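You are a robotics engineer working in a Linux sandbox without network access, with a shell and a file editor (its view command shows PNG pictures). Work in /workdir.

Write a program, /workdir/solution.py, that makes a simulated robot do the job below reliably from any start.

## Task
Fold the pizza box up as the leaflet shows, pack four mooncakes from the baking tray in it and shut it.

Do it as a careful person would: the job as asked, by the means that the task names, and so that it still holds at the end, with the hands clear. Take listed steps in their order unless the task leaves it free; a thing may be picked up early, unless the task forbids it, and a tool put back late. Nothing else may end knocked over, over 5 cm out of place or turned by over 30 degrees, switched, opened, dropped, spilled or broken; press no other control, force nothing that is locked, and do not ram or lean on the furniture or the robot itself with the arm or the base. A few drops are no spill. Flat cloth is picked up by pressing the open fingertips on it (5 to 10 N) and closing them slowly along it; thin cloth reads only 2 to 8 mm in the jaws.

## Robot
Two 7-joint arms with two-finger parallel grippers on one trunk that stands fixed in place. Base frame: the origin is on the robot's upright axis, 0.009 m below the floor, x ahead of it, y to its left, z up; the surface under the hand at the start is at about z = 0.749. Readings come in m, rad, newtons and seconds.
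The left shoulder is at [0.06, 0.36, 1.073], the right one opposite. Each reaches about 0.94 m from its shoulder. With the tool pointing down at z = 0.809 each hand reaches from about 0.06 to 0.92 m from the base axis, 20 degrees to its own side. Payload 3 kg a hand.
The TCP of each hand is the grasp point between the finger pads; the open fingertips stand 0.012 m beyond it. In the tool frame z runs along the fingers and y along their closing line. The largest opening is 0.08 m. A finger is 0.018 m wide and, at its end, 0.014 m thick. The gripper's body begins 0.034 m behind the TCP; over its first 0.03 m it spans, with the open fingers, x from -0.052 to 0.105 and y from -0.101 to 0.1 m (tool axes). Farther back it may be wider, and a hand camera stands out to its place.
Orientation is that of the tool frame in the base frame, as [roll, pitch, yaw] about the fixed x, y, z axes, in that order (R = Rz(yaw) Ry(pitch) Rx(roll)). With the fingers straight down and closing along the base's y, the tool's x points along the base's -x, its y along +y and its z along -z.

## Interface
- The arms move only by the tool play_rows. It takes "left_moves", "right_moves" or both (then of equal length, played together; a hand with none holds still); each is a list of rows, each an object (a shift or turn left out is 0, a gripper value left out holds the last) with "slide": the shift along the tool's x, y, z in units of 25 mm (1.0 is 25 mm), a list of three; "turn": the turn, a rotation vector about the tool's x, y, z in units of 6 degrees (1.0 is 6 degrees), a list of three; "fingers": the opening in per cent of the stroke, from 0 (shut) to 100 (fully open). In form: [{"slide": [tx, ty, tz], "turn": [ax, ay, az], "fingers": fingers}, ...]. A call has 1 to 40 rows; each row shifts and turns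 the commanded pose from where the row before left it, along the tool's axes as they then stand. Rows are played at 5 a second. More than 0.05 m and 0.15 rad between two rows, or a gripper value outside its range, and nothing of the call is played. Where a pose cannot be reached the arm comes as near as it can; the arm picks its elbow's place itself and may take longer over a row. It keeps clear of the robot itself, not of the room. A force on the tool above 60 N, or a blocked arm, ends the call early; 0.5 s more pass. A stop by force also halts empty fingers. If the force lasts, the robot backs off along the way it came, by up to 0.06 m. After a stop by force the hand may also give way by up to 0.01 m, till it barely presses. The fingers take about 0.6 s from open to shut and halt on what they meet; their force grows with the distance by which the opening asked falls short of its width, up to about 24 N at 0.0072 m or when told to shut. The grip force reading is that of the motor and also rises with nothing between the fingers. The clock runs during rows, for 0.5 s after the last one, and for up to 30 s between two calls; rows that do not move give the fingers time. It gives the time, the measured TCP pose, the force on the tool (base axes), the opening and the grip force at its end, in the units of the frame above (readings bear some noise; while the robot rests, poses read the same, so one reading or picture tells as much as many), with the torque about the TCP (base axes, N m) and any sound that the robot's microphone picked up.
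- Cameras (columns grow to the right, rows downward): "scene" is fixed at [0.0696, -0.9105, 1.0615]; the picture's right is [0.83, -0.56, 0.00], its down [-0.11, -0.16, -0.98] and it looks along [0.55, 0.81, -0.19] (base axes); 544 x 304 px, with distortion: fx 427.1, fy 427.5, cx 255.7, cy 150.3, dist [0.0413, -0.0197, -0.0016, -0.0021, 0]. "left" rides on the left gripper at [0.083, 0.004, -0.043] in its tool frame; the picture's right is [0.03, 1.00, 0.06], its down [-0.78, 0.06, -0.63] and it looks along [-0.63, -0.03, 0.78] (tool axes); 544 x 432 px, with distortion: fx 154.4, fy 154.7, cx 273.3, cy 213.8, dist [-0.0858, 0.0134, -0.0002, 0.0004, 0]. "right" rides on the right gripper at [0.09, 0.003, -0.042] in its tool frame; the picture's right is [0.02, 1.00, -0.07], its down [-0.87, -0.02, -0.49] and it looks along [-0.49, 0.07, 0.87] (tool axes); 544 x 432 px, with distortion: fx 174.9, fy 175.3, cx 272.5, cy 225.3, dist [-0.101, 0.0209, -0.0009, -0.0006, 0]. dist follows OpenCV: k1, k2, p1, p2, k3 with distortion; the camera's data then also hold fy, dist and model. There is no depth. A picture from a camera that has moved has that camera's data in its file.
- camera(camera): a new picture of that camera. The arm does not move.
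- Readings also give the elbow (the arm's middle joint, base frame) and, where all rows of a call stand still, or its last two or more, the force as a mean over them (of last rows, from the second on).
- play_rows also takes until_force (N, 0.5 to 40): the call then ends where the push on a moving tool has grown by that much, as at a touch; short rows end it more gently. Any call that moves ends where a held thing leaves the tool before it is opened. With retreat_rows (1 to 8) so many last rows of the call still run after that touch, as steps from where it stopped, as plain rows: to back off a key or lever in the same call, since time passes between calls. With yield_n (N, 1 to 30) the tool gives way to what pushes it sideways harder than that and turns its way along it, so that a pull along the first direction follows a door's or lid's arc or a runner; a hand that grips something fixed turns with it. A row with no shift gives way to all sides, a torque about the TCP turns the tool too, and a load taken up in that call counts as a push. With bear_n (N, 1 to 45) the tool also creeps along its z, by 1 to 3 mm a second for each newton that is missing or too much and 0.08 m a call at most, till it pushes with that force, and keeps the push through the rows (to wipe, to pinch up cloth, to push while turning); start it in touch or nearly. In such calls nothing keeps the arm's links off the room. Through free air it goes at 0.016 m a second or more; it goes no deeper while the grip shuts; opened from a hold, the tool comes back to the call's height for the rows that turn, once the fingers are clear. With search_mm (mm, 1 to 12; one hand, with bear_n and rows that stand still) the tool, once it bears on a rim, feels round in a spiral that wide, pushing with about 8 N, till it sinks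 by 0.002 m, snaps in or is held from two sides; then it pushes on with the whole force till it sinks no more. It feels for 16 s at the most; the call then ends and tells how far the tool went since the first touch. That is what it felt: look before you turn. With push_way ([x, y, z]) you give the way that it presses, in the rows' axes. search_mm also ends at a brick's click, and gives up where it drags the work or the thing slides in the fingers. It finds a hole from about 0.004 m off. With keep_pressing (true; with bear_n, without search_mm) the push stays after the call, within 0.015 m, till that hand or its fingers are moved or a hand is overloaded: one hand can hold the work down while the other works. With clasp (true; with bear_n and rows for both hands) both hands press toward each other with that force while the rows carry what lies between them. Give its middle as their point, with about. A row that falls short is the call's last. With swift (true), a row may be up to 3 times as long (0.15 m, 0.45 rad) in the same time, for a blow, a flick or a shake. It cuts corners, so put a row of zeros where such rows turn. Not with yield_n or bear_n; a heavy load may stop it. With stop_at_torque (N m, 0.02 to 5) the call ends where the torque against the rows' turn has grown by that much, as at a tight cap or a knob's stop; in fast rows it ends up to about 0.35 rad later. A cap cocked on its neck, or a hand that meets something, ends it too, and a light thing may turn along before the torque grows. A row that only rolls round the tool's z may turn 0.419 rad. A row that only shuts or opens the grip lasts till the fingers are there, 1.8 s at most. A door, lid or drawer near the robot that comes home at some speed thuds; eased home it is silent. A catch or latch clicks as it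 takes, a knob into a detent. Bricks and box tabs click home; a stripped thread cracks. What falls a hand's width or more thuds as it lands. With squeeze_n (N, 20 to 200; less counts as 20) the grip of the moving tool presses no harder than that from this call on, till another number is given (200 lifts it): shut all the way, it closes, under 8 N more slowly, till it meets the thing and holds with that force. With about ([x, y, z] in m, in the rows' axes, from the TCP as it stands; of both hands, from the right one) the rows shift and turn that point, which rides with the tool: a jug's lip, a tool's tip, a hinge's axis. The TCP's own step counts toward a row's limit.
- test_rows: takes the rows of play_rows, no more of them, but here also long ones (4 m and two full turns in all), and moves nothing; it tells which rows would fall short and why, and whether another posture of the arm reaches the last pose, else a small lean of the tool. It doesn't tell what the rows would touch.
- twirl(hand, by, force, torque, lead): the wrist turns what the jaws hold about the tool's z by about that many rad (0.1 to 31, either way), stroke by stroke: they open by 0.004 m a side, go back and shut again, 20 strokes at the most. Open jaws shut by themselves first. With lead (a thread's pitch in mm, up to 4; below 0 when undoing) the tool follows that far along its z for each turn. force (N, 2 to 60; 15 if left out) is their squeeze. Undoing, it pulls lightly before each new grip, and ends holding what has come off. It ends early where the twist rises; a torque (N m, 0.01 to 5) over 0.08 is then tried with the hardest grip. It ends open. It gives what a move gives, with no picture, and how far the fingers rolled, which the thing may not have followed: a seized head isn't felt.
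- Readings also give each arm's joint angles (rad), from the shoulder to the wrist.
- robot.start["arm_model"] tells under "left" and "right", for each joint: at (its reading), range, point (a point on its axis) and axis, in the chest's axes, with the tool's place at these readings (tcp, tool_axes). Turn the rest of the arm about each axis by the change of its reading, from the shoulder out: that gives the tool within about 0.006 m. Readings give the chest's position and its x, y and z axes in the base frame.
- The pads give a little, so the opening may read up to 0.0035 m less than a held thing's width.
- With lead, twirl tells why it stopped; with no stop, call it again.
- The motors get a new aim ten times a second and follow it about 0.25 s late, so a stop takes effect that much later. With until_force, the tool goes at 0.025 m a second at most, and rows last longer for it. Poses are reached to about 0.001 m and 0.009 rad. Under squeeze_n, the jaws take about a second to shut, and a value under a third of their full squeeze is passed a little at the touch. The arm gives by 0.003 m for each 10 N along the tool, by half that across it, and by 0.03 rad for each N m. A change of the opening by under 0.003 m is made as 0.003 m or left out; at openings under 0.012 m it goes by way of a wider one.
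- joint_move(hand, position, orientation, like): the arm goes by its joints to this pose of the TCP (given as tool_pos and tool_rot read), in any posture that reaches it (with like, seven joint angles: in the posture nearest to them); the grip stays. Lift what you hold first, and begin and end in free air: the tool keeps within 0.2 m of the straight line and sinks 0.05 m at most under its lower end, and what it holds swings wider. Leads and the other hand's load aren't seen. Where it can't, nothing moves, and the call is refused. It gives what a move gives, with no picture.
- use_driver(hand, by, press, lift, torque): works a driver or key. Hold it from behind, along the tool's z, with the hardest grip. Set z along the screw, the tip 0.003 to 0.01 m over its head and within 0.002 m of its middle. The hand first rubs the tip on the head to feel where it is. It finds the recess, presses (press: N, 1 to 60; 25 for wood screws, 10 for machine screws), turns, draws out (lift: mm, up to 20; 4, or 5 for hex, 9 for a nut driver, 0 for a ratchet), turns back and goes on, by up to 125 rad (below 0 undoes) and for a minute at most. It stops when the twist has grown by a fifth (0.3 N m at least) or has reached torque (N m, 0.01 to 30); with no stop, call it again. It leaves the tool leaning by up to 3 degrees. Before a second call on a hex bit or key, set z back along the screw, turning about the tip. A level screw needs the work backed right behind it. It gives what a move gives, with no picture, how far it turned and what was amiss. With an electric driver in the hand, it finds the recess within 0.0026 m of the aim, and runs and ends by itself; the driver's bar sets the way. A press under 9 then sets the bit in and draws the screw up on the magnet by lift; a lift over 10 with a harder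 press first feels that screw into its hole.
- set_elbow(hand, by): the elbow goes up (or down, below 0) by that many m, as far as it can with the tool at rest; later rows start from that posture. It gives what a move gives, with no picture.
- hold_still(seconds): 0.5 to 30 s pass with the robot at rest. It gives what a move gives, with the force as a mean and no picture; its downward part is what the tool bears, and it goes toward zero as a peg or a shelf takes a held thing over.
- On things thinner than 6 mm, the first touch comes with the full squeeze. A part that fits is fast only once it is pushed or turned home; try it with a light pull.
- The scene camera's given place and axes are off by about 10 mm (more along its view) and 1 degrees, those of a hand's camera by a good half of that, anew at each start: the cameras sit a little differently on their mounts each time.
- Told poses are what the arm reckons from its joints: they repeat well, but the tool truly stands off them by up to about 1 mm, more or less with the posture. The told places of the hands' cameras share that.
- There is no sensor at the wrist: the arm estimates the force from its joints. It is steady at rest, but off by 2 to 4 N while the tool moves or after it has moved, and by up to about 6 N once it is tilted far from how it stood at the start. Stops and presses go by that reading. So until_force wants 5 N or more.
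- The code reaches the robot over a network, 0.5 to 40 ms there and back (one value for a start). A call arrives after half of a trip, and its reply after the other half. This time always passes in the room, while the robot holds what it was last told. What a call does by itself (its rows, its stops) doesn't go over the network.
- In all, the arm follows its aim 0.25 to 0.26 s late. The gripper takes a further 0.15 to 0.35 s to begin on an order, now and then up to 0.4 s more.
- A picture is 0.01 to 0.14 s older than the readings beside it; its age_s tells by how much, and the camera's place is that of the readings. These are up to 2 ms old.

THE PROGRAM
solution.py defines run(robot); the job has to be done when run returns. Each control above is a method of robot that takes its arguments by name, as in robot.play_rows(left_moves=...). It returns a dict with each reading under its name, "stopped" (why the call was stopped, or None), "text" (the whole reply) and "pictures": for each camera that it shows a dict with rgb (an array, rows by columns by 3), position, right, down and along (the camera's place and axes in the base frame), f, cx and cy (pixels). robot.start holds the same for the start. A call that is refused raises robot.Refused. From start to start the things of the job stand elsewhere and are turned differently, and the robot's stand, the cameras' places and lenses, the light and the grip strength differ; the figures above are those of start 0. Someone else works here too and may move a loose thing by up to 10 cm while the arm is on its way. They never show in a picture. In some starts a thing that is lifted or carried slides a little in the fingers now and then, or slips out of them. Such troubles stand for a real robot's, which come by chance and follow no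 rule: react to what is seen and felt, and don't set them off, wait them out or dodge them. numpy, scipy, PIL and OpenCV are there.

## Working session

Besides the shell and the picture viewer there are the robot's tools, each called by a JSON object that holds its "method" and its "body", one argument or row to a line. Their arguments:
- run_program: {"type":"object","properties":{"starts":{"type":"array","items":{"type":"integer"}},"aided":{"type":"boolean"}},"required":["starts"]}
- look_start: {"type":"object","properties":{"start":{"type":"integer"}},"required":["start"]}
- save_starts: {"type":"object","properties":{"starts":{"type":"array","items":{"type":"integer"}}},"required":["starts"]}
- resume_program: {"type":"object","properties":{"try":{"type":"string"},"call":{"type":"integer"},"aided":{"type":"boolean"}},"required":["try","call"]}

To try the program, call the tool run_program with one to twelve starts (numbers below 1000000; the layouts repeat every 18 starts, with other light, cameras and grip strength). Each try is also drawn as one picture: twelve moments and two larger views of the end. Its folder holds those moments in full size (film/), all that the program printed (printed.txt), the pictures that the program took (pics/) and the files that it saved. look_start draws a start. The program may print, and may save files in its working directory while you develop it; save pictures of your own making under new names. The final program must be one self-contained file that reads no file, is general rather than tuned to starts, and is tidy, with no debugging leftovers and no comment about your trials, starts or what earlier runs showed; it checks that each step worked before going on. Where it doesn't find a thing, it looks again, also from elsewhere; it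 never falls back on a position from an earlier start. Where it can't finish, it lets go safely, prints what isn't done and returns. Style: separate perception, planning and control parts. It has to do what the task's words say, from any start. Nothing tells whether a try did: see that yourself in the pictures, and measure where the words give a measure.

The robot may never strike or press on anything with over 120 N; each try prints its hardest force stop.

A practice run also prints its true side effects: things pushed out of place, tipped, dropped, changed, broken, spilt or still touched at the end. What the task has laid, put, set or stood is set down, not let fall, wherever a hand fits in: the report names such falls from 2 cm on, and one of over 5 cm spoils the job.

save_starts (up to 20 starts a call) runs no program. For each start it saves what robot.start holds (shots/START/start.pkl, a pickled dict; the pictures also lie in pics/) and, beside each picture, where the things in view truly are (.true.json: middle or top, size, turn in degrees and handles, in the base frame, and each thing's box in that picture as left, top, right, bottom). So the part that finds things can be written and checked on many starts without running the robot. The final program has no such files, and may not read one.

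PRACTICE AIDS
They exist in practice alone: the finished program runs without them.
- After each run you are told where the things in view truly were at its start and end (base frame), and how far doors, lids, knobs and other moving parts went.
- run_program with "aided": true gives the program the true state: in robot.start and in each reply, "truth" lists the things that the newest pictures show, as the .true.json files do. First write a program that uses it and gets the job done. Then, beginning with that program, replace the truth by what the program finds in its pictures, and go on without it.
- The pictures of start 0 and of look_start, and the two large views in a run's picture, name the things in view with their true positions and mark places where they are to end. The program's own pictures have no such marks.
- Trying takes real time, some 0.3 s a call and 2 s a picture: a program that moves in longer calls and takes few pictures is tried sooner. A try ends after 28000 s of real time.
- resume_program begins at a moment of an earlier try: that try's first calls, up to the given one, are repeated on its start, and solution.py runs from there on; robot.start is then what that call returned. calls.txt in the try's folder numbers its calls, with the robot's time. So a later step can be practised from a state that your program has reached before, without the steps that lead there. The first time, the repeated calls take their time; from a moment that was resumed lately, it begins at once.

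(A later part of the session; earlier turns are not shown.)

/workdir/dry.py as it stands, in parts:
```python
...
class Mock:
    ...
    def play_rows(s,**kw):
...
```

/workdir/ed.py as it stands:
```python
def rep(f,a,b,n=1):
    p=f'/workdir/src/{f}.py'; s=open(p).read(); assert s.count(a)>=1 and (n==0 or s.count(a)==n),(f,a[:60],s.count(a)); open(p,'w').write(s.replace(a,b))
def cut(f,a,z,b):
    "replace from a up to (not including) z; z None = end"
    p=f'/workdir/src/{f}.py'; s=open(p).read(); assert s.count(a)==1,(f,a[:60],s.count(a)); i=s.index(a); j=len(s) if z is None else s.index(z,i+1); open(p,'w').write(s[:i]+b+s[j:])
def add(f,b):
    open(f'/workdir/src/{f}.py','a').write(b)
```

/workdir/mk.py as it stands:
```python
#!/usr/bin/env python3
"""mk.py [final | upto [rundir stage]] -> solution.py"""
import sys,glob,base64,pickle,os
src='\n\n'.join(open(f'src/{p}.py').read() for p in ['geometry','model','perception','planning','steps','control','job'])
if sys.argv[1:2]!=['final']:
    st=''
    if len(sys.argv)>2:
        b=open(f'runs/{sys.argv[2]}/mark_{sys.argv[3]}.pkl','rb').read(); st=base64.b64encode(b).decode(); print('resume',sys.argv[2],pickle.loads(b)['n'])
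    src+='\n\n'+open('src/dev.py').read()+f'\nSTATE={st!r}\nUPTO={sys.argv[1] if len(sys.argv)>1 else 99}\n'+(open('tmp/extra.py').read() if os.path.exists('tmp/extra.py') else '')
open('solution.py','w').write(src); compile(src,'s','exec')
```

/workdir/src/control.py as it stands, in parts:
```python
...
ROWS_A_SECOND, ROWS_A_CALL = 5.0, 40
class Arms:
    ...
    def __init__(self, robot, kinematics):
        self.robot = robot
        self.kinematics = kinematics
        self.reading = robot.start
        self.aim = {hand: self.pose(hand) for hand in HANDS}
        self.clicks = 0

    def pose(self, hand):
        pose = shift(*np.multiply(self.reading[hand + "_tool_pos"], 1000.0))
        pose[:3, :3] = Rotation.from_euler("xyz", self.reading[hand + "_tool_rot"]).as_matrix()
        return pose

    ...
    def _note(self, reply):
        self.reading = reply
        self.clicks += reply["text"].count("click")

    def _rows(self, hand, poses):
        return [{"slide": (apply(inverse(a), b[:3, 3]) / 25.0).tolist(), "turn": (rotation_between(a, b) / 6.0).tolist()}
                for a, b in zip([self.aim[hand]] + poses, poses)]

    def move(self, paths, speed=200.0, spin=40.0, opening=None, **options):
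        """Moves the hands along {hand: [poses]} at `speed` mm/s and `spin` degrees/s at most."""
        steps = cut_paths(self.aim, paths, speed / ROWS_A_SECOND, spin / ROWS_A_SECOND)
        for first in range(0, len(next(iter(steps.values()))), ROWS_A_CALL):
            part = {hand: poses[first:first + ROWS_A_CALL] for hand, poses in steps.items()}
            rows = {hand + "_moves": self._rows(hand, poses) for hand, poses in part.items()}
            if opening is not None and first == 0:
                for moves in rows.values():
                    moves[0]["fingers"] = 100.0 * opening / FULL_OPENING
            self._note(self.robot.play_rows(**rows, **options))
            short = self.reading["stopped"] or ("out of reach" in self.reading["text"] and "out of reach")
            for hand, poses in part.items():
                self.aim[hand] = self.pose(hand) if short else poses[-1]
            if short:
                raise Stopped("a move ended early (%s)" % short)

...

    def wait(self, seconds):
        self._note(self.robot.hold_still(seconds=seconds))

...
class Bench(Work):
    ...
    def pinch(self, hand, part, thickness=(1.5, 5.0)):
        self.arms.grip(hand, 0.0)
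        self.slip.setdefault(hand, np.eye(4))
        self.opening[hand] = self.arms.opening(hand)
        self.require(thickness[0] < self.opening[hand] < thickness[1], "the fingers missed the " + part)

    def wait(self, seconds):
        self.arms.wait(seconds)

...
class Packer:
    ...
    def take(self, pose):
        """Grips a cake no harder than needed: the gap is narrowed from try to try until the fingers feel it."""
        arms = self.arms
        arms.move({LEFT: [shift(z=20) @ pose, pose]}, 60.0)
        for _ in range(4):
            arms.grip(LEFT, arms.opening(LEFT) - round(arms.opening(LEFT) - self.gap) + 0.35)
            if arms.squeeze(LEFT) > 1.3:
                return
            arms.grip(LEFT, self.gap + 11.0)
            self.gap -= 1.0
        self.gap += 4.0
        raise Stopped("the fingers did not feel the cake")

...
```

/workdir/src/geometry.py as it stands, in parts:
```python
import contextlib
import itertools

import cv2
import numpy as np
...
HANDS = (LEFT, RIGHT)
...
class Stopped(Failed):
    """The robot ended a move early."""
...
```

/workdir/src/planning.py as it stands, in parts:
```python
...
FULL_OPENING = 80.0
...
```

```bash
cd /workdir && ./lg 062 4 | sed 's/LS[89][09] //'
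```

```text
== 4 fold the front ears in 90 [ 531.8 -283.3  -98.9]
91 l -150,-50,131 e -0.1,-0.3,0.8 F -2,2,1 w80 #4,-0,1 RS81
92 LOOK 0.97 #3,-1,1 RS=81(81)±1 RFE=-0(-1)±1 RBE=0(?)±10
93 l -120,-130,24 e 0.1,0.3,0.3 F -2,-1,0 w0 #2,-1,1 RS81
94 l -66,-48,25 e -0.4,0.9,1.4 F -1,-1,1 w0 #2,-1,1 RS83 RFE138
95 wait #2,-1,1 RS82 RFE138
96 l -117,-62,27 e -0.5,-0.4,1.2 F 0,-0,-1 w0 #2,-1,1 RS77 RFE76
97 l -117,-62,87 e -0.7,0.1,0.7 F -1,-1,0 w0 #2,-1,1 RS77 RFE76
98 l -120,110,25 e 0.4,0.4,1.2 F -1,0,1 w0 #2,-1,1 RS77 RFE76
99 l -66,44,21 e -0.5,0.7,1.5 F -0,1,1 w0 #3,-1,1 RS77 LFE138 RFE76
100 wait #3,-1,1 RS77 LFE139 RFE76
101 l -115,57,20 e 0.9,-0.3,0.5 F -0,0,0 w0 #3,-1,1 RS77 LFE78 RFE76
102 l -117,58,80 e -0.4,0.7,0.7 F -0,1,1 w0 #3,-1,1 RS77 LFE78 RFE76
== 5 raise the front wall 102 [ 532.4 -284.7  -98.8]
103 l -189,60,131 e 0.7,0.1,1.4 F -1,2,0 w0 #2,-1,1 RS77 LFE78 
104 r 52,86,62 e -0.0,-0.2,-0.1 F -0,2,-0 w3 #1,1,28 t15 LS53 LFE78 RFE76
105 l -184,20,118 e 0.4,0.3,0.6 F -2,-0,-0 w50.5/0.0 #1,1,27 t14 LS53 LFE78 RFE76
107 l -185,42,36 e -0.5,0.4,-0.2 F -2,-1,-2 w50.5/0.2 #1,1,27 t14 LS53 LFE78 RFE76
108 l -148,35,61 e -0.5,0.3,-0.6 F -2,1,-1 w50.5/0.4 #1,1,29 t14 LS54 LFE78 RFE76 FW10 WT5 IW4
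109 l -147,35,61 e 0.6,0.1,-0.7 F 1,1,0 w3 #0,1,27 t15 LS53 LFE78 RFE76 FW13 WT18 IW23 BW2
110 l -135,40,49 e -1.0,-0.2,-0.8 F -2,3,0 w3 #1,-2,3 y1 t1 LS67 LFE78 RFE76 FW35 WT12 IW14
110 r 52,86,15 e 0.1,0.4,2.0 F 1,-0,8 w3 #1,-2,3 y1 t1 LS67 LFE78 RFE76 FW35 WT12 IW14
111 l -135,40,49 e -0.8,-0.5,-0.8 F -1,2,-1 w16 #1,-2,3 t1 LS67 LFE78 RFE76 FW32 WT10 IW13
112 l -136,40,50 e -1.4,-0.4,0.3 F -2,2,0 w3 #1,-1,2 t1 LS67 RS77 LFE78 RFE76 FW36 WT11 IW14
113 l -87,40,71 e -1.0,0.2,0.3 F -3,-2,1 w3 #2,-1,1 LS67 RS75 LFE88 RFE89 FW87 WT3 IW2
114 r 52,82,17 e -0.1,1.1,2.5 F 0,3,6 w3 #3,-1,1 y1 RS75 LFE89 RFE89 FW87 WT2 IW2
115 l -131,40,52 e 0.4,-0.2,-0.8 F 1,1,-1 w3 #2,-1,1 RS75 LFE86 RFE76 FW44 WT6 IW10
116 l -132,40,53 e -0.4,-0.3,-0.4 F 0,0,-1 w44.1/0.0 #2,-1,1 RS75 LFE86 RFE76 FW42 WT6 IW9
117 l -162,39,104 e -0.6,-0.6,-0.9 F -2,1,-0 w44.1/0.3 #2,-1,1 RS75 LFE86 RFE76 FW42 WT6 IW9
== 6 lock the inner wall 117 [ 532.4 -284.7  -98.8]
118 l -214,10,80 e 0.1,-0.4,-0.3 F 0,-0,-0 w44.1/0.0 #2,-1,1 RS75 LFE86 RFE76 FW42 WT6 IW9
119 LOOK 0.93 #1,-0,1 y-1 FW=40(42)±0 WT=9(6)±3 IW=9(9)±3 RS=75(75)±1
120 l -204,10,38 e -0.1,-0.1,-0.6 F -0,1,1 w44.1/0.0 #1,-0,1 y-1 RS75 LFE86 RFE76 FW42 WT6 IW9
121 l -117,10,72 e -0.7,0.2,-0.7 F -1,-0,-2 w44.1/0.0 #1,-0,1 y-1 RS74 LFE89 RFE87 FW82 WT8 IW11
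122 l -76,11,62 e -0.6,0.5,0.9 F -6,3,4 w43.5/0.0 #2,-1,1 RS81 LFE91 RFE103 FW91 WT54 IW24
123 l -70,10,34 e 1.5,-0.0,1.7 F 0,2,5 w44.4/0.4 #2,-1,1 RS86 LFE90 RFE94 FW90 WT61 IW62
124 l -73,10,32 e 1.5,-0.2,1.9 F -0,1,6 w30 #1,-0,1 y-1 RS86 LFE90 RFE90 FW88 WT64 IW72
125 l -74,10,24 e 0.0,0.0,0.0 F 0,1,4 w29 #1,-1,1 y-1 RS87 LFE90 RFE89 FW88 WT66 IW82 stopped in row 4 (left hand): the held thing left the tool; the commanded pose is now the measured 
FAILED a move ended early (stopped in row 4 (left hand): the held thing left the tool; the commanded pose is now the measured one)
```

```bash
cd /workdir && cat > tmp/q.py <<'E'
from ed import *
cut('control','        for first in range(0, len(next','    def wait(self, seconds):\n        self._note','''        while any(steps.values()):
            rows = {hand + "_moves": self._rows(hand, poses[:ROWS_A_CALL]) for hand, poses in steps.items()}
            if opening is not None:
                for moves in rows.values():
                    moves[0]["fingers"] = 100.0 * opening / FULL_OPENING
            self._note(self.robot.play_rows(**rows, **options))
            short = self.reading["stopped"] or ("out of reach" in self.reading["text"] and "out of reach")
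            for hand, poses in steps.items():
                self.aim[hand] = self.pose(hand) if short else poses[:ROWS_A_CALL][-1]
            brushed = short and re.search(r"row (\\d+) \\((\\w+) hand\\): the held thing left", short)
            if short and (not brushed or self.holding[brushed[2]]):
                raise Stopped("a move ended early (%s)" % short)
            steps = {hand: poses[int(brushed[1]) if brushed else ROWS_A_CALL:] for hand, poses in steps.items()}

    def grip(self, hand, opening, holding=False):
        self._note(self.robot.play_rows(**{hand + "_moves": [{"fingers": 100.0 * opening / FULL_OPENING}, {}, {}]}))
        self.holding[hand] = holding
        if self.reading["stopped"]:
            self.aim[hand] = self.pose(hand)

''')
rep('control','        self.clicks = 0\n','        self.holding = dict.fromkeys(HANDS, False)\n        self.clicks = 0\n')
rep('control','self.arms.grip(hand, 0.0)','self.arms.grip(hand, 0.0, holding=True)')
rep('control','self.gap) + 0.35)','self.gap) + 0.35, holding=True)')
rep('geometry','import itertools\n','import itertools\nimport re\n')
E
./q tmp/q.py && ./mk.py
```

```text
(no output)
```

{"method": "run_program", "body": {
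  "starts": [1,4,5,14],
  "aided": true
}}

```text
start 1: the program crashed; ended at 147 s after 77 calls; force stops 0; side effects: cake box right side is still touched; cake box left side is still touched; picture: runs/063_start1/film.png
truly, at the start (base frame, m): pizza box middle [0.492, -0.052, 0.736], turned -160.0 degrees; mooncake middle [0.471, 0.386, 0.75], turned -133.0 degrees; pizza box inside top [0.492, -0.053, 0.737], turned -160.0 degrees; mooncake middle [0.488, 0.298, 0.75], turned -169.0 degrees; mooncake middle [0.416, 0.323, 0.75], turned -77.0 degrees; mooncake middle [0.53, 0.36, 0.75], turned 72.0 degrees; pizza box left side middle [0.591, -0.015, 0.736], turned to 0.0 degrees (shut 90.0, open 0.0); pizza box left front ear middle [0.552, 0.09, 0.736], turned to -0.0 degrees (shut 90.0, open 0.0); pizza box front wall middle [0.454, 0.053, 0.736], turned to -0.0 degrees (shut 90.0, open 0.0); box leaflet middle [0.793, 0.057, 0.867], turned -76.0 degrees; pizza box wall top middle [0.444, 0.078, 0.736], turned to -0.0 degrees (shut 90.0, open 0.0); baking tray middle [0.484, 0.346, 0.741], turned -116.0 degrees; pizza box left back ear middle [0.628, -0.119, 0.736], turned to 0.0 degrees (shut 90.0, open 0.0); pizza box inner wall middle [0.435, 0.104, 0.736], turned to 0.0 degrees (shut 90.0, open 0.0); pizza box back wall middle [0.53, -0.156, 0.736], turned to -0.0 degrees (shut 90.0, open 0.0); pizza box right side middle [0.392, -0.088, 0.736], turned to 0.0 degrees (shut 90.0, open 0.0)
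truly, at the end (base frame, m): pizza box middle [0.503, -0.103, 0.764], turned 169.0 degrees; pizza box inside top [0.503, -0.105, 0.765], turned 169.0 degrees; mooncake middle [0.488, 0.298, 0.75], turned -169.0 degrees; mooncake middle [0.416, 0.323, 0.75], turned -77.0 degrees; pizza box left side middle [0.602, -0.122, 0.736], turned to 20.2 degrees (shut 90.0, open 0.0); pizza box right side middle [0.414, -0.086, 0.812], turned to 33.5 degrees (shut 90.0, open 0.0); pizza box right front ear middle [0.435, 0.024, 0.812], turned to 0.0 degrees (shut 90.0, open 0.0); pizza box left back ear middle [0.582, -0.23, 0.736], turned to 0.9 degrees (shut 90.0, open 0.0); pizza box front wall middle [0.524, 0.006, 0.765], turned to 3.2 degrees (shut 90.0, open 0.0); pizza box left front ear middle [0.623, -0.011, 0.736], turned to 0.1 degrees (shut 90.0, open 0.0); pizza box wall top middle [0.53, 0.032, 0.767], turned to -0.0 degrees (shut 90.0, open 0.0); pizza box back wall middle [0.484, -0.212, 0.766], turned to 5.2 degrees (shut 90.0, open 0.0); pizza box inner wall middle [0.535, 0.059, 0.768], turned to 0.0 degrees (shut 90.0, open 0.0); pizza box right back ear middle [0.394, -0.195, 0.811], turned to 0.0 degrees (shut 90.0, open 0.0); pizza box left lid wing middle [0.557, -0.335, 0.747], turned to 2.7 degrees (shut 90.0, open 0.0); pizza box lid middle [0.469, -0.316, 0.778], turned to 2.5 degrees (shut 90.0, open 0.0)
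truly, parts that move: pizza box left side turns from 90 (shut) to 0 (open) degrees: 0 at the start, 0 to 41.3 on the way, 20.2 at the end; pizza box left front ear turns from 90 (shut) to 0 (open) degrees: -0 at the start, -0 to 0.1 on the way, 0.1 at the end; pizza box front wall turns from 90 (shut) to 0 (open) degrees: -0 at the start, -0 to 3.2 on the way, 3.2 at the end; pizza box wall top turns from 90 (shut) to 0 (open) degrees: -0 at the start, -0 to -0 on the way, -0 at the end; pizza box left back ear turns from 90 (shut) to 0 (open) degrees: 0 at the start, 0 to 0.9 on the way, 0.9 at the end; pizza box inner wall turns from 90 (shut) to 0 (open) degrees: 0 at the start, 0 to 0 on the way, 0 at the end; pizza box back wall turns from 90 (shut) to 0 (open) degrees: -0 at the start, -0 to 13.5 on the way, 5.2 at the end; pizza box right side turns from 90 (shut) to 0 (open) degrees: 0 at the start, 0 to 33.5 on the way, 33.5 at the end
Traceback (most recent call last):
  File "solution.py", line 1773, in run
    try: stage()
         ~~~~~^^
  File "solution.py", line 1585, in <lambda>
    ("crease the sides", lambda: crease_sides(self.work)),
                                 ~~~~~~~~~~~~^^^^^^^^^^^
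  File "solution.py", line 930, in crease_sides
    work.pinch(LEFT, "near side")
    ~~~~~~~~~~^^^^^^^^^^^^^^^^^^^
  File "solution.py", line 1420, in pinch
    self.arms.grip(hand, 0.0, holding=True)
    ~~~~~~~~~~~~~~^^^^^^^^^^^^^^^^^^^^^^^^^
  File "solution.py", line 1737, in g
    finally: after(s,*a,**k)
             ~~~~~^^^^^^^^^^
TypeError: <lambda>() got an unexpected keyword argument 'holding'

start 4: the program ran to its end; ended at 136 s after 78 calls; force stops 0; side effects: none; picture: runs/063_start4/film.png
truly, at the start (base frame, m): pizza box middle [0.556, -0.194, 0.734], turned 116.0 degrees; mooncake middle [0.559, 0.111, 0.748], turned -72.0 degrees; pizza box inside top [0.555, -0.195, 0.736], turned 116.0 degrees; mooncake middle [0.64, 0.153, 0.748], turned -3.0 degrees; mooncake middle [0.58, 0.169, 0.748], turned -127.0 degrees; mooncake middle [0.645, 0.086, 0.748], turned -27.0 degrees; baking tray middle [0.611, 0.132, 0.739], turned -15.0 degrees; pizza box front wall middle [0.656, -0.146, 0.734], turned to -0.0 degrees (shut 90.0, open 0.0); box leaflet middle [0.837, -0.278, 0.866], turned -100.0 degrees; pizza box wall top middle [0.681, -0.135, 0.734], turned to 0.0 degrees (shut 90.0, open 0.0); pizza box left front ear middle [0.703, -0.241, 0.734], turned to -0.0 degrees (shut 90.0, open 0.0); pizza box left side middle [0.602, -0.29, 0.734], turned to -0.0 degrees (shut 90.0, open 0.0); pizza box inner wall middle [0.705, -0.123, 0.734], turned to 0.0 degrees (shut 90.0, open 0.0); pizza box right front ear middle [0.612, -0.05, 0.734], turned to 0.0 degrees (shut 90.0, open 0.0); pizza box right side middle [0.51, -0.099, 0.734], turned to 0.0 degrees (shut 90.0, open 0.0); pizza box back wall middle [0.456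, -0.242, 0.734], turned to 0.0 degrees (shut 90.0, open 0.0)
truly, at the end (base frame, m): pizza box middle [0.441, -0.305, 0.734], turned 146.0 degrees; mooncake middle [0.559, 0.111, 0.748], turned -72.0 degrees; pizza box inside top [0.44, -0.306, 0.736], turned 146.0 degrees; mooncake middle [0.58, 0.169, 0.748], turned -127.0 degrees; pizza box left side middle [0.528, -0.364, 0.734], turned to -0.0 degrees (shut 90.0, open 0.0); pizza box right side middle [0.354, -0.245, 0.734], turned to -0.0 degrees (shut 90.0, open 0.0); pizza box left back ear middle [0.466, -0.455, 0.734], turned to 0.0 degrees (shut 90.0, open 0.0); pizza box right front ear middle [0.417, -0.152, 0.734], turned to 0.0 degrees (shut 90.0, open 0.0); pizza box left front ear middle [0.592, -0.271, 0.734], turned to 0.0 degrees (shut 90.0, open 0.0); pizza box right back ear middle [0.292, -0.336, 0.734], turned to 0.0 degrees (shut 90.0, open 0.0); pizza box back wall middle [0.379, -0.396, 0.734], turned to -0.0 degrees (shut 90.0, open 0.0); pizza box front wall middle [0.503, -0.213, 0.734], turned to 0.0 degrees (shut 90.0, open 0.0); pizza box wall top middle [0.519, -0.19, 0.734], turned to 0.0 degrees (shut 90.0, open 0.0); pizza box inner wall middle [0.534, -0.168, 0.734], turned to 0.0 degrees (shut 90.0, open 0.0); pizza box left lid wing middle [0.397, -0.54, 0.734], turned to 0.0 degrees (shut 90.0, open 0.0); pizza box lid middle [0.319, -0.483, 0.734], turned to 0.0 degrees (shut 90.0, open 0.0)
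truly, parts that move: pizza box front wall turns from 90 (shut) to 0 (open) degrees: -0 at the start, -0 to -0 on the way, 0 at the end; pizza box wall top turns from 90 (shut) to 0 (open) degrees: 0 at the start, 0 to 0 on the way, 0 at the end; pizza box left front ear turns from 90 (shut) to 0 (open) degrees: -0 at the start, -0 to -0 on the way, 0 at the end; pizza box left side turns from 90 (shut) to 0 (open) degrees: -0 at the start, -0 to -0 on the way, -0 at the end; pizza box inner wall turns from 90 (shut) to 0 (open) degrees: 0 at the start, 0 to 0 on the way, 0 at the end; pizza box right front ear turns from 90 (shut) to 0 (open) degrees: 0 at the start, 0 to 0 on the way, 0 at the end; pizza box right side turns from 90 (shut) to 0 (open) degrees: 0 at the start, 0 to 0 on the way, -0 at the end; pizza box back wall turns from 90 (shut) to 0 (open) degrees: 0 at the start, 0 to 0 on the way, -0 at the end
FAILED 2 crease the sides nothing was felt where the table should be
73 r 11,100,21 e 1.2,0.0,-0.2 F -0,-2,0 w79 #-0,1,1 y0 t0 
74 l -10,-153,7 e -0.3,-0.3,0.2 F -1,-2,2 w0 #-0,1,1 y0 t0 
75 l -10,-153,-7 e -0.2,-0.3,-0.3 F -1,-1,2 w0 #-0,1,1 y0 t0

start 5: the program crashed; ended at 145 s after 77 calls; force stops 0; side effects: cake box right side is still touched; cake box left side is still touched; picture: runs/063_start5/film.png
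truly, at the start (base frame, m): pizza box middle [0.557, 0.0, 0.749], turned -179.0 degrees; mooncake middle [0.578, 0.317, 0.763], turned -34.0 degrees; pizza box inside top [0.557, -0.002, 0.75], turned -179.0 degrees; mooncake middle [0.553, 0.43, 0.763], turned 82.0 degrees; mooncake middle [0.515, 0.331, 0.763], turned -74.0 degrees; mooncake middle [0.651, 0.357, 0.763], turned 170.0 degrees; pizza box right side middle [0.451, -0.002, 0.749], turned to 0.0 degrees (shut 90.0, open 0.0); pizza box right back ear middle [0.453, -0.112, 0.749], turned to 0.0 degrees (shut 90.0, open 0.0); pizza box right front ear middle [0.449, 0.11, 0.749], turned to -0.0 degrees (shut 90.0, open 0.0); baking tray middle [0.58, 0.363, 0.753], turned -120.0 degrees; pizza box back wall middle [0.559, -0.111, 0.749], turned to -0.0 degrees (shut 90.0, open 0.0); pizza box front wall middle [0.554, 0.111, 0.749], turned to -0.0 degrees (shut 90.0, open 0.0); pizza box wall top middle [0.554, 0.138, 0.749], turned to -0.0 degrees (shut 90.0, open 0.0); pizza box left side middle [0.662, 0.002, 0.749], turned to 0.0 degrees (shut 90.0, open 0.0); pizza box inner wall middle [0.553, 0.165, 0.749], turned to 0.0 degrees (shut 90.0, open 0.0); pizza box left back ear middle [0.664, -0.108, 0.749], turned to 0.0 degrees (shut 90.0, open 0.0)
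truly, at the end (base frame, m): pizza box middle [0.619, -0.092, 0.776], turned 167.0 degrees; mooncake middle [0.578, 0.317, 0.763], turned -34.0 degrees; pizza box inside top [0.619, -0.093, 0.778], turned 167.0 degrees; mooncake middle [0.553, 0.43, 0.763], turned 82.0 degrees; mooncake middle [0.515, 0.331, 0.763], turned -74.0 degrees; mooncake middle [0.651, 0.357, 0.763], turned 170.0 degrees; pizza box left side middle [0.717, -0.114, 0.749], turned to 19.7 degrees (shut 90.0, open 0.0); pizza box right side middle [0.53, -0.071, 0.823], turned to 33.5 degrees (shut 90.0, open 0.0); pizza box right front ear middle [0.555, 0.038, 0.823], turned to 0.0 degrees (shut 90.0, open 0.0); pizza box left back ear middle [0.692, -0.222, 0.749], turned to 0.4 degrees (shut 90.0, open 0.0); pizza box left front ear middle [0.742, -0.005, 0.749], turned to 0.0 degrees (shut 90.0, open 0.0); pizza box front wall middle [0.644, 0.016, 0.777], turned to 3.1 degrees (shut 90.0, open 0.0); pizza box back wall middle [0.595, -0.2, 0.778], turned to 5.0 degrees (shut 90.0, open 0.0); pizza box wall top middle [0.651, 0.043, 0.779], turned to 0.0 degrees (shut 90.0, open 0.0); pizza box right back ear middle [0.506, -0.179, 0.823], turned to 0.0 degrees (shut 90.0, open 0.0); pizza box inner wall middle [0.657, 0.069, 0.78], turned to 0.0 degrees (shut 90.0, open 0.0)
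truly, parts that move: pizza box right side turns from 90 (shut) to 0 (open) degrees: 0 at the start, 0 to 33.5 on the way, 33.5 at the end; pizza box right back ear turns from 90 (shut) to 0 (open) degrees: 0 at the start, 0 to 0 on the way, 0 at the end; pizza box right front ear turns from 90 (shut) to 0 (open) degrees: -0 at the start, -0 to -0 on the way, 0 at the end; pizza box back wall turns from 90 (shut) to 0 (open) degrees: -0 at the start, -0 to 13.6 on the way, 5 at the end; pizza box front wall turns from 90 (shut) to 0 (open) degrees: -0 at the start, -0 to 3.1 on the way, 3.1 at the end; pizza box wall top turns from 90 (shut) to 0 (open) degrees: -0 at the start, -0 to -0 on the way, 0 at the end; pizza box left side turns from 90 (shut) to 0 (open) degrees: 0 at the start, 0 to 41.6 on the way, 19.7 at the end; pizza box inner wall turns from 90 (shut) to 0 (open) degrees: 0 at the start, 0 to 0 on the way, 0 at the end
Traceback (most recent call last):
  File "solution.py", line 1773, in run
    try: stage()
         ~~~~~^^
  File "solution.py", line 1585, in <lambda>
    ("crease the sides", lambda: crease_sides(self.work)),
                                 ~~~~~~~~~~~~^^^^^^^^^^^
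  File "solution.py", line 930, in crease_sides
    work.pinch(LEFT, "near side")
    ~~~~~~~~~~^^^^^^^^^^^^^^^^^^^
  File "solution.py", line 1420, in pinch
    self.arms.grip(hand, 0.0, holding=True)
    ~~~~~~~~~~~~~~^^^^^^^^^^^^^^^^^^^^^^^^^
  File "solution.py", line 1737, in g
    finally: after(s,*a,**k)
             ~~~~~^^^^^^^^^^
TypeError: <lambda>() got an unexpected keyword argument 'holding'

start 14: the program ran to its end; ended at 122 s after 72 calls; force stops 0; side effects: none; picture: runs/063_start14/film.png
truly, at the start (base frame, m): pizza box middle [0.641, -0.21, 0.741], turned 149.0 degrees; mooncake middle [0.538, 0.224, 0.755], turned -105.0 degrees; pizza box inside top [0.64, -0.212, 0.743], turned 149.0 degrees; mooncake middle [0.621, 0.114, 0.755], turned -56.0 degrees; mooncake middle [0.654, 0.172, 0.755], turned 60.0 degrees; mooncake middle [0.545, 0.114, 0.755], turned -53.0 degrees; baking tray middle [0.589, 0.157, 0.745], turned -106.0 degrees; pizza box back wall middle [0.584, -0.305, 0.741], turned to -0.0 degrees (shut 90.0, open 0.0); pizza box left side middle [0.731, -0.265, 0.741], turned to 0.0 degrees (shut 90.0, open 0.0); pizza box left back ear middle [0.674, -0.359, 0.741], turned to 0.0 degrees (shut 90.0, open 0.0); pizza box right side middle [0.55, -0.156, 0.741], turned to 0.0 degrees (shut 90.0, open 0.0); pizza box right back ear middle [0.494, -0.25, 0.741], turned to 0.0 degrees (shut 90.0, open 0.0); pizza box front wall middle [0.698, -0.116, 0.741], turned to -0.0 degrees (shut 90.0, open 0.0); pizza box left front ear middle [0.789, -0.169, 0.741], turned to -0.0 degrees (shut 90.0, open 0.0); pizza box lid middle [0.529, -0.396, 0.741], turned to 0.0 degrees (shut 90.0, open 0.0);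 pizza box wall top middle [0.712, -0.092, 0.741], turned to -0.0 degrees (shut 90.0, open 0.0)
truly, at the end (base frame, m): pizza box middle [0.53, -0.284, 0.741], turned 168.0 degrees; mooncake middle [0.538, 0.224, 0.755], turned -105.0 degrees; pizza box inside top [0.529, -0.285, 0.743], turned 168.0 degrees; mooncake middle [0.545, 0.114, 0.755], turned -53.0 degrees; pizza box left side middle [0.633, -0.305, 0.741], turned to -0.0 degrees (shut 90.0, open 0.0); pizza box right side middle [0.426, -0.262, 0.741], turned to -0.0 degrees (shut 90.0, open 0.0); pizza box left back ear middle [0.611, -0.413, 0.741], turned to 0.4 degrees (shut 90.0, open 0.0); pizza box right front ear middle [0.449, -0.152, 0.741], turned to 0.1 degrees (shut 90.0, open 0.0); pizza box left front ear middle [0.656, -0.195, 0.741], turned to 0.0 degrees (shut 90.0, open 0.0); pizza box right back ear middle [0.404, -0.37, 0.741], turned to 0.0 degrees (shut 90.0, open 0.0); pizza box back wall middle [0.507, -0.392, 0.741], turned to -0.0 degrees (shut 90.0, open 0.0); pizza box front wall middle [0.552, -0.175, 0.741], turned to -0.0 degrees (shut 90.0, open 0.0); pizza box wall top middle [0.557, -0.148, 0.741], turned to 0.0 degrees (shut 90.0, open 0.0); pizza box inner wall middle [0.563, -0.122, 0.741], turned to 0.0 degrees (shut 90.0, open 0.0); pizza box left lid wing middle [0.579, -0.518, 0.741], turned to -0.0 degrees (shut 90.0, open 0.0); pizza box lid middle [0.486, -0.495, 0.741], turned to 0.0 degrees (shut 90.0, open 0.0)
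truly, parts that move: pizza box back wall turns from 90 (shut) to 0 (open) degrees: -0 at the start, -0 to -0 on the way, -0 at the end; pizza box left side turns from 90 (shut) to 0 (open) degrees: 0 at the start, 0 to 0 on the way, -0 at the end; pizza box left back ear turns from 90 (shut) to 0 (open) degrees: 0 at the start, 0 to 0.4 on the way, 0.4 at the end; pizza box right side turns from 90 (shut) to 0 (open) degrees: 0 at the start, 0 to 0 on the way, -0 at the end; pizza box right back ear turns from 90 (shut) to 0 (open) degrees: 0 at the start, 0 to 0 on the way, 0 at the end; pizza box front wall turns from 90 (shut) to 0 (open) degrees: -0 at the start, -0 to -0 on the way, -0 at the end; pizza box left front ear turns from 90 (shut) to 0 (open) degrees: -0 at the start, -0 to -0 on the way, 0 at the end; pizza box lid turns from 90 (shut) to 0 (open) degrees: 0 at the start, 0 to 0 on the way, 0 at the end
FAILED 2 crease the sides nothing was felt where the table should be
67 r 9,100,21 e -0.6,-0.2,-0.1 F 1,1,0 w80 #1,-0,1 y-1 t0 
68 l -9,-153,7 e 1.2,-1.0,-0.1 F -1,-1,1 w0 #1,-0,1 y-1 t0 
69 l -9,-153,-7 e 0.7,-0.4,0.2 F 0,0,2 w0 #1,-0,1 y-1 t0
```

```bash
cd /workdir && wc -l src/*.py && cat src/job.py src/dev.py mk.py
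```

```text
  302 src/control.py
   80 src/dev.py
   93 src/geometry.py
  134 src/job.py
  141 src/model.py
  263 src/perception.py
  321 src/planning.py
  430 src/steps.py
 1764 total
# ---------------------------------------------------------------------------
# The job
# ---------------------------------------------------------------------------

ROUGH_TABLE = 740.0
PARKED = {LEFT: tool((490, 330, 1030), 180), RIGHT: tool((490, -560, 1030), 180)}


class Job:
    def __init__(self, robot):
        self.kinematics = {hand: Kinematics(robot.start, hand) for hand in HANDS}
        self.arms = Arms(robot, self.kinematics)
        self.eyes = Eyes(self.arms, robot.start["pictures"])
        self.table = self.scene = self.work = None

    def stages(self):
        walls = [(raise_front,), (lock_front,)]
        sides = [(crease_sides,), (raise_sides,), (fold_front_ears,)]
        closing = [(raise_lid,), (visit_slots,), (shut_lid,)]
        return [
            ("find the things", self.survey),
            ("lay the blank ready", lambda: self.lay_out(sides + walls)),
            ("crease the sides", lambda: crease_sides(self.work)),
            ("raise the sides", lambda: raise_sides(self.work)),
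            ("fold the front ears in", lambda: fold_front_ears(self.work)),
            ("raise the front wall", lambda: self.perform(walls, 1)),
            ("lock the inner wall", lambda: lock_front(self.work)),
            ("fold the back ears in", lambda: self.perform([(fold_back_ear, FAR), (fold_back_ear, NEAR)])),
            ("crease the back wall and the far wing", lambda: self.perform([(crease_back,)])),
            ("crease the near wing", lambda: self.perform([(crease_near_wing,)])),
            ("crease the flap", lambda: self.perform([(crease_flap,), (lay_lid_down,)])),
            ("square the wings", lambda: self.perform([(square_wing, FAR), (square_wing, NEAR)])),
            ("raise the back wall", lambda: self.perform(closing, 1)),
            ("pack the cakes", self.pack),
            ("shut the lid", lambda: shut_lid(self.work)),
            ("check", self.check),
        ]

    def find_blank(self):
        """Rough frame of the blank, from where the hands are or else from other places."""
        views = [self.eyes.view(hand) for hand in HANDS]
        for y in (-250.0, -450.0, -50.0):
            frame, score = search_blank(views, ROUGH_TABLE)
            if score > 0.45:
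                return frame
            self.arms.reach(LEFT, PARKED[LEFT])
            views.append(self.eyes.look_at(RIGHT, (540.0, y, ROUGH_TABLE), 180, 18, 360))
        raise Failed("the blank was not found")

    def survey(self):
        """Finds the table, the blank, the leaflet and the tray, and how the cameras sit on the hands."""
        arms, eyes, frame = self.arms, self.eyes, self.find_blank()
        arms.reach(LEFT, PARKED[LEFT])
        x, y, _ = apply(frame, (-40, 0, 0))
        arms.reach(RIGHT, tool((np.clip(530.0, x - 50, x + 50), y, ROUGH_TABLE + 45), 190), 0.0)
        self.table = arms.feel_down(RIGHT, 65.0) - CARD
        arms.move({RIGHT: [shift(z=100) @ arms.aim[RIGHT]]})
        y = frame[1, 3]
        views = [eyes.look_at(RIGHT, (535.0, y - 70, self.table), *sight)
                 for sight in ((350, 5, 270), (270, 15, 330), (130, 15, 290), (180, 18, 350))]
        views.append(eyes.look_at(RIGHT, (800.0, -100.0, self.table + 100), 180, 55, 350))
        arms.reach(RIGHT, PARKED[RIGHT])
        views += [eyes.view(RIGHT), eyes.look_at(LEFT, (560.0, y + 370, self.table), 180, 20, 330),
                  eyes.look_at(LEFT, (760.0, 0.0, self.table + 100), 165, 55, 380)]
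        views += [eyes.look_at(LEFT, (510.0, max(y - 20, -200.0), self.table), *sight)
                  for sight in ((20, 10, 260), (90, 25, 330), (170, 20, 330))]
        box, _, share = fit_outline(views, Box(search_blank(views, self.table)[0]), {"x": 20.0, "y": 20.0, "yaw": 5.0},
                                    list(eyes.corrections.values()))
        if share < 0.8:
            raise Failed("the blank does not look the same from all sides")
        leaflet, score = search_leaflet(views, self.table)
        if score < 0.45:
            raise Failed("the leaflet was not found")
        edges = [search_table_edge(views, self.table, 0.0, PLAN[..., 0] < box.frame[0, 3]),
                 search_table_edge(views, self.table, 90.0, PLAN[..., 1] < box.frame[1, 3] - 350.0)]
        if edges[0][1] < 0.3:
            raise Failed("the table's edge was not found")
        cakes = [middle for middle, _ in search_cakes(views, self.table)]
        above = eyes.look_at(LEFT, (*np.median(cakes, axis=0), self.table), 180, 10, 280)
        tray, score = search_tray([above], self.table, cakes)
        if score < 0.3:
            raise Failed("the baking tray was not found")
        self.scene = Scene([edge for edge, score in edges if score > 0.3], leaflet, tray)
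        self.work = Bench(arms, eyes, box)

    def lay_out(self, steps):
        """Slides the flat blank to where there is room for the first steps."""
        work = self.work
        goal = choose_place(self.kinematics, self.scene, work, steps, held=False)
        for _ in range(4):
            if np.allclose(work.box.frame, goal):
                return
            slide_blank(work, *plan_slide(self.kinematics, self.scene, work.box, goal))

    def perform(self, steps, count=None):
        """Takes the held box to where the steps have room, and does the first `count` of them."""
        work = self.work
        goal = choose_place(self.kinematics, self.scene, work, steps, held=True)
        if not np.allclose(work.box.frame, goal, atol=0.01):
            work.carry([shift(z=4) @ blend(work.box.frame, goal, share) for share in (0.0,) + QUARTERS] + [goal])
        for step, *arguments in steps[:count]:
            step(work, *arguments)

    def pack(self):
        self.work.grip(LEFT, 30.0)
        self.work.by(LEFT, (0, 0, 110))
        Packer(self.work, self.scene).pack()

    def check(self):
        work = self.work
        work.by(RIGHT, (150, 0, 60))
        work.by(LEFT, (-20, 0, 50))
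        work.reach(LEFT, tool((-60, -60, 150), 210), FULL_OPENING)
        work.look([LEFT], {"back": 3.0, "lid": 6.0})

    def let_go(self):
        """Sets down what the hands hold, opens them and lifts them clear."""
        arms = self.arms
        for hand in HANDS:
            with contextlib.suppress(Failed):
                arms.grip(hand, min(arms.opening(hand) + 20.0, FULL_OPENING))
                arms.move({hand: [shift(z=40) @ arms.aim[hand] @ shift(z=-60)]}, 60.0)


def run(robot):
    job = Job(robot)
    stages = job.stages()
    for number, (_, stage) in enumerate(stages):
        try:
            stage()
        except (Failed, robot.Refused) as problem:
            job.let_go()
            print("Stopped: %s.  Not done: %s." % (problem, "; ".join(name for name, _ in stages[number:])))
            return
import pickle, base64, time
np.set_printoptions(precision=1,suppress=True,linewidth=200)
NAMES={'left side':'LS','right side':'RS','left front ear':'LFE','right front ear':'RFE','front wall':'FW','wall top':'WT','inner wall':'IW','left back ear':'LBE','right back ear':'RBE','back wall':'BW','lid':'LID','left lid wing':'LW','right lid wing':'RW','lid flap':'FL'}
MINE=dict(zip(['far side','near side','far front ear','near front ear','front','top','inner','far back ear','near back ear','back','lid','far wing','near wing','flap'],NAMES))
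LOG=[]
def log(*a): LOG.append(' '.join(map(str,a))); open('log.txt','a').write(LOG[-1]+'\n')
class Spy:
    def __init__(s,robot,n0=0):
        s._r=robot; s.cakes=[]; s.n=n0; s.T={}; s.live=set(); s.k=0; s.start=robot.start; s.Refused=robot.Refused; s.last=robot.start; s._u(robot.start); s.job=None
    def _u(s,r):
        if 'truth' in r:
            s.live=set(); s.cakes=[t for t in r['truth'] if t['name']=='mooncake']
            for t in r['truth']:
                k=t['name'].replace('pizza box ',''); s.T[k]=t; s.live.add(k)
    def __getattr__(s,name):
        f=getattr(s._r,name)
        def g(**kw):
            s.n+=1; r=f(**kw); s._u(r)
            if name=='camera':
                w=s.job and s.job.work
                pickle.dump({**r,'state':{k:v for k,v in s.last.items() if k not in('pictures','truth')},'n':s.n,'box':w and (w.box.frame,w.box.angles),'mounts':s.job.eyes.corrections},open('P%03d.pkl'%s.n,'wb'))
            elif 'left_tool_pos' in r: s.last=r
            return r
        return g
def ang(s):
    T=s.T; w=s.job.work
    if 'pizza box' not in T or not w: return ''
    b=T['pizza box']; d=apply(inverse(w.box.frame),np.array(b['centre'])*1000)
    hide='LS RS LFE RFE FW WT IW'.split() if w.box.angles['top']>80 else []
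    return '#%.0f,%.0f,%.0f y%.0f t%s '%(*d,wrap(b['yaw']+90-yaw_of(w.box.frame)),b['tilt'])+' '.join(f"{v}{'' if k in s.live else '~'}{T[k]['now']:.0f}" for k,v in NAMES.items() if k in T and abs(T[k]['now'])>1.5 and v not in hide)
def show(a,h):
    s=a.robot; B=s.job.work.box.frame if s.job.work else np.eye(4); R=B[:3,:3].T; f=lambda v,n=0:','.join(f'{x:.{n}f}' for x in v)
    ex=[l[:150] for l in a.reading['text'].split('\n') if l and not l.startswith(('time','left_','right_','chest','left joints','right joints'))]
    log(s.n,h[0],f(apply(inverse(B)@a.pose(h),TIP)),'e',f(R@a.lag(h),1),'F',f(R@a.reading[h+'_ft_force']),'w%.1f/%.1f'%(a.opening(h),a.squeeze(h)) if 38<a.opening(h)<54 and h==LEFT else 'w%.0f'%a.opening(h),ang(s),*ex)
def wrapm(cls,name,after):
    o=getattr(cls,name)
    def g(s,*a,**k):
        try: return o(s,*a,**k)
        finally: after(s,*a,**k)
    setattr(cls,name,g)
wrapm(Arms,'move',lambda s,p,*a,**k:[show(s,h) for h in p])
wrapm(Arms,'grip',lambda s,h,*a:show(s,h))
wrapm(Arms,'wait',lambda s,t:log(s.robot.n,'wait',ang(s.robot)))
_fit=fit_outline
def fit_outline(*a,**k):
    global FIT
    FIT=_fit(*a,**k); return FIT
def looked(w,hands,spread=(),*a,**k):
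    s=w.arms.robot; log(s.n,'LOOK %.2f'%FIT[2],ang(s).split(' t')[0],*['%s=%.0f(%s)±%.0f'%(NAMES[MINE[k]],FIT[0].angles[k],'%.0f'%s.T[MINE[k]]['now'] if MINE[k] in s.live else '?',FIT[1][k]) for k in spread if k in MINE])
wrapm(Bench,'look',looked)
_see=Packer._see
def see(p,views,*a):
    c=_see(p,views,*a); s=p.arms.robot; T=np.array([t['centre'] for t in s.cakes]).reshape(-1,3)*1000
    log(s.n,'CAKES',c and '%.2f D%.1f h%.1f'%(FIT[2],2*c.radius,c.height),s.cakes[:1] and s.cakes[0]['size'],len(T),'scores',*['%.2f'%x[1] for x in search_cakes(views[:1],p.table)],'err',*['%.1f'%np.linalg.norm((T-f)[:,:2],axis=1).min() for f in (c.feet if c and len(T) else ())])
    return c
Packer._see=see
def run(robot):
    st=pickle.loads(base64.b64decode(STATE)) if STATE else None
    spy=Spy(robot,st['n'] if st else 0)
    if st:
        job=Job.__new__(Job); spy.job=job; job.work=None; spy.T={**st['T'],**spy.T}; spy.start=spy.last=st['reading']
        job.kinematics={h:Kinematics(st['start'],h) for h in HANDS}; job.arms=Arms(spy,job.kinematics); job.arms.aim=st['aim']
        job.eyes=Eyes.__new__(Eyes); job.eyes.arms=job.arms; job.eyes.__dict__.update(st['eyes']); job.table=st['table']; job.scene=Scene(*st['scene'])
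        job.work=Bench(job.arms,job.eyes,Box(*st['box'])); job.work.__dict__.update(st['work']); start=st['start']
    else:
        job=Job(spy); spy.job=job; start={k:v for k,v in robot.start.items() if k in('arm_model','chest position','chest axes')}
    t0=time.time()
    for i,(name,stage) in enumerate(job.stages()):
        if st and i<st['i']: continue
        if i>UPTO: break
        w=job.work
        if w:
            pickle.dump(dict(i=i,n=spy.n,T=spy.T,start=start,reading={k:v for k,v in job.arms.reading.items() if k not in('pictures','truth')},aim=job.arms.aim,eyes={k:v for k,v in job.eyes.__dict__.items() if k!='arms'},table=job.table,scene=(job.scene.edges,job.scene.leaflet,job.scene.tray),box=(w.box.frame,w.box.angles),work={k:v for k,v in w.__dict__.items() if k not in('arms','eyes','box')}),open('mark_%d.pkl'%i,'wb'))
        log('==',i,name,spy.n,place_of(w.box.frame) if w else '')
        try: stage()
        except (Failed,robot.Refused) as e:
            log('FAILED',e); print('FAILED',i,name,e); print('\n'.join(LOG[-4:-1]))
            for c in ('left','right','scene'): spy.camera(camera=c)
            return
    print('done',LOG[-1])
#!/usr/bin/env python3
"""mk.py [final | upto [rundir stage]] -> solution.py"""
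import sys,glob,base64,pickle,os
src='\n\n'.join(open(f'src/{p}.py').read() for p in ['geometry','model','perception','planning','steps','control','job'])
if sys.argv[1:2]!=['final']:
    st=''
    if len(sys.argv)>2:
        b=open(f'runs/{sys.argv[2]}/mark_{sys.argv[3]}.pkl','rb').read(); st=base64.b64encode(b).decode(); print('resume',sys.argv[2],pickle.loads(b)['n'])
    src+='\n\n'+open('src/dev.py').read()+f'\nSTATE={st!r}\nUPTO={sys.argv[1] if len(sys.argv)>1 else 99}\n'+(open('tmp/extra.py').read() if os.path.exists('tmp/extra.py') else '')
open('solution.py','w').write(src); compile(src,'s','exec')
```

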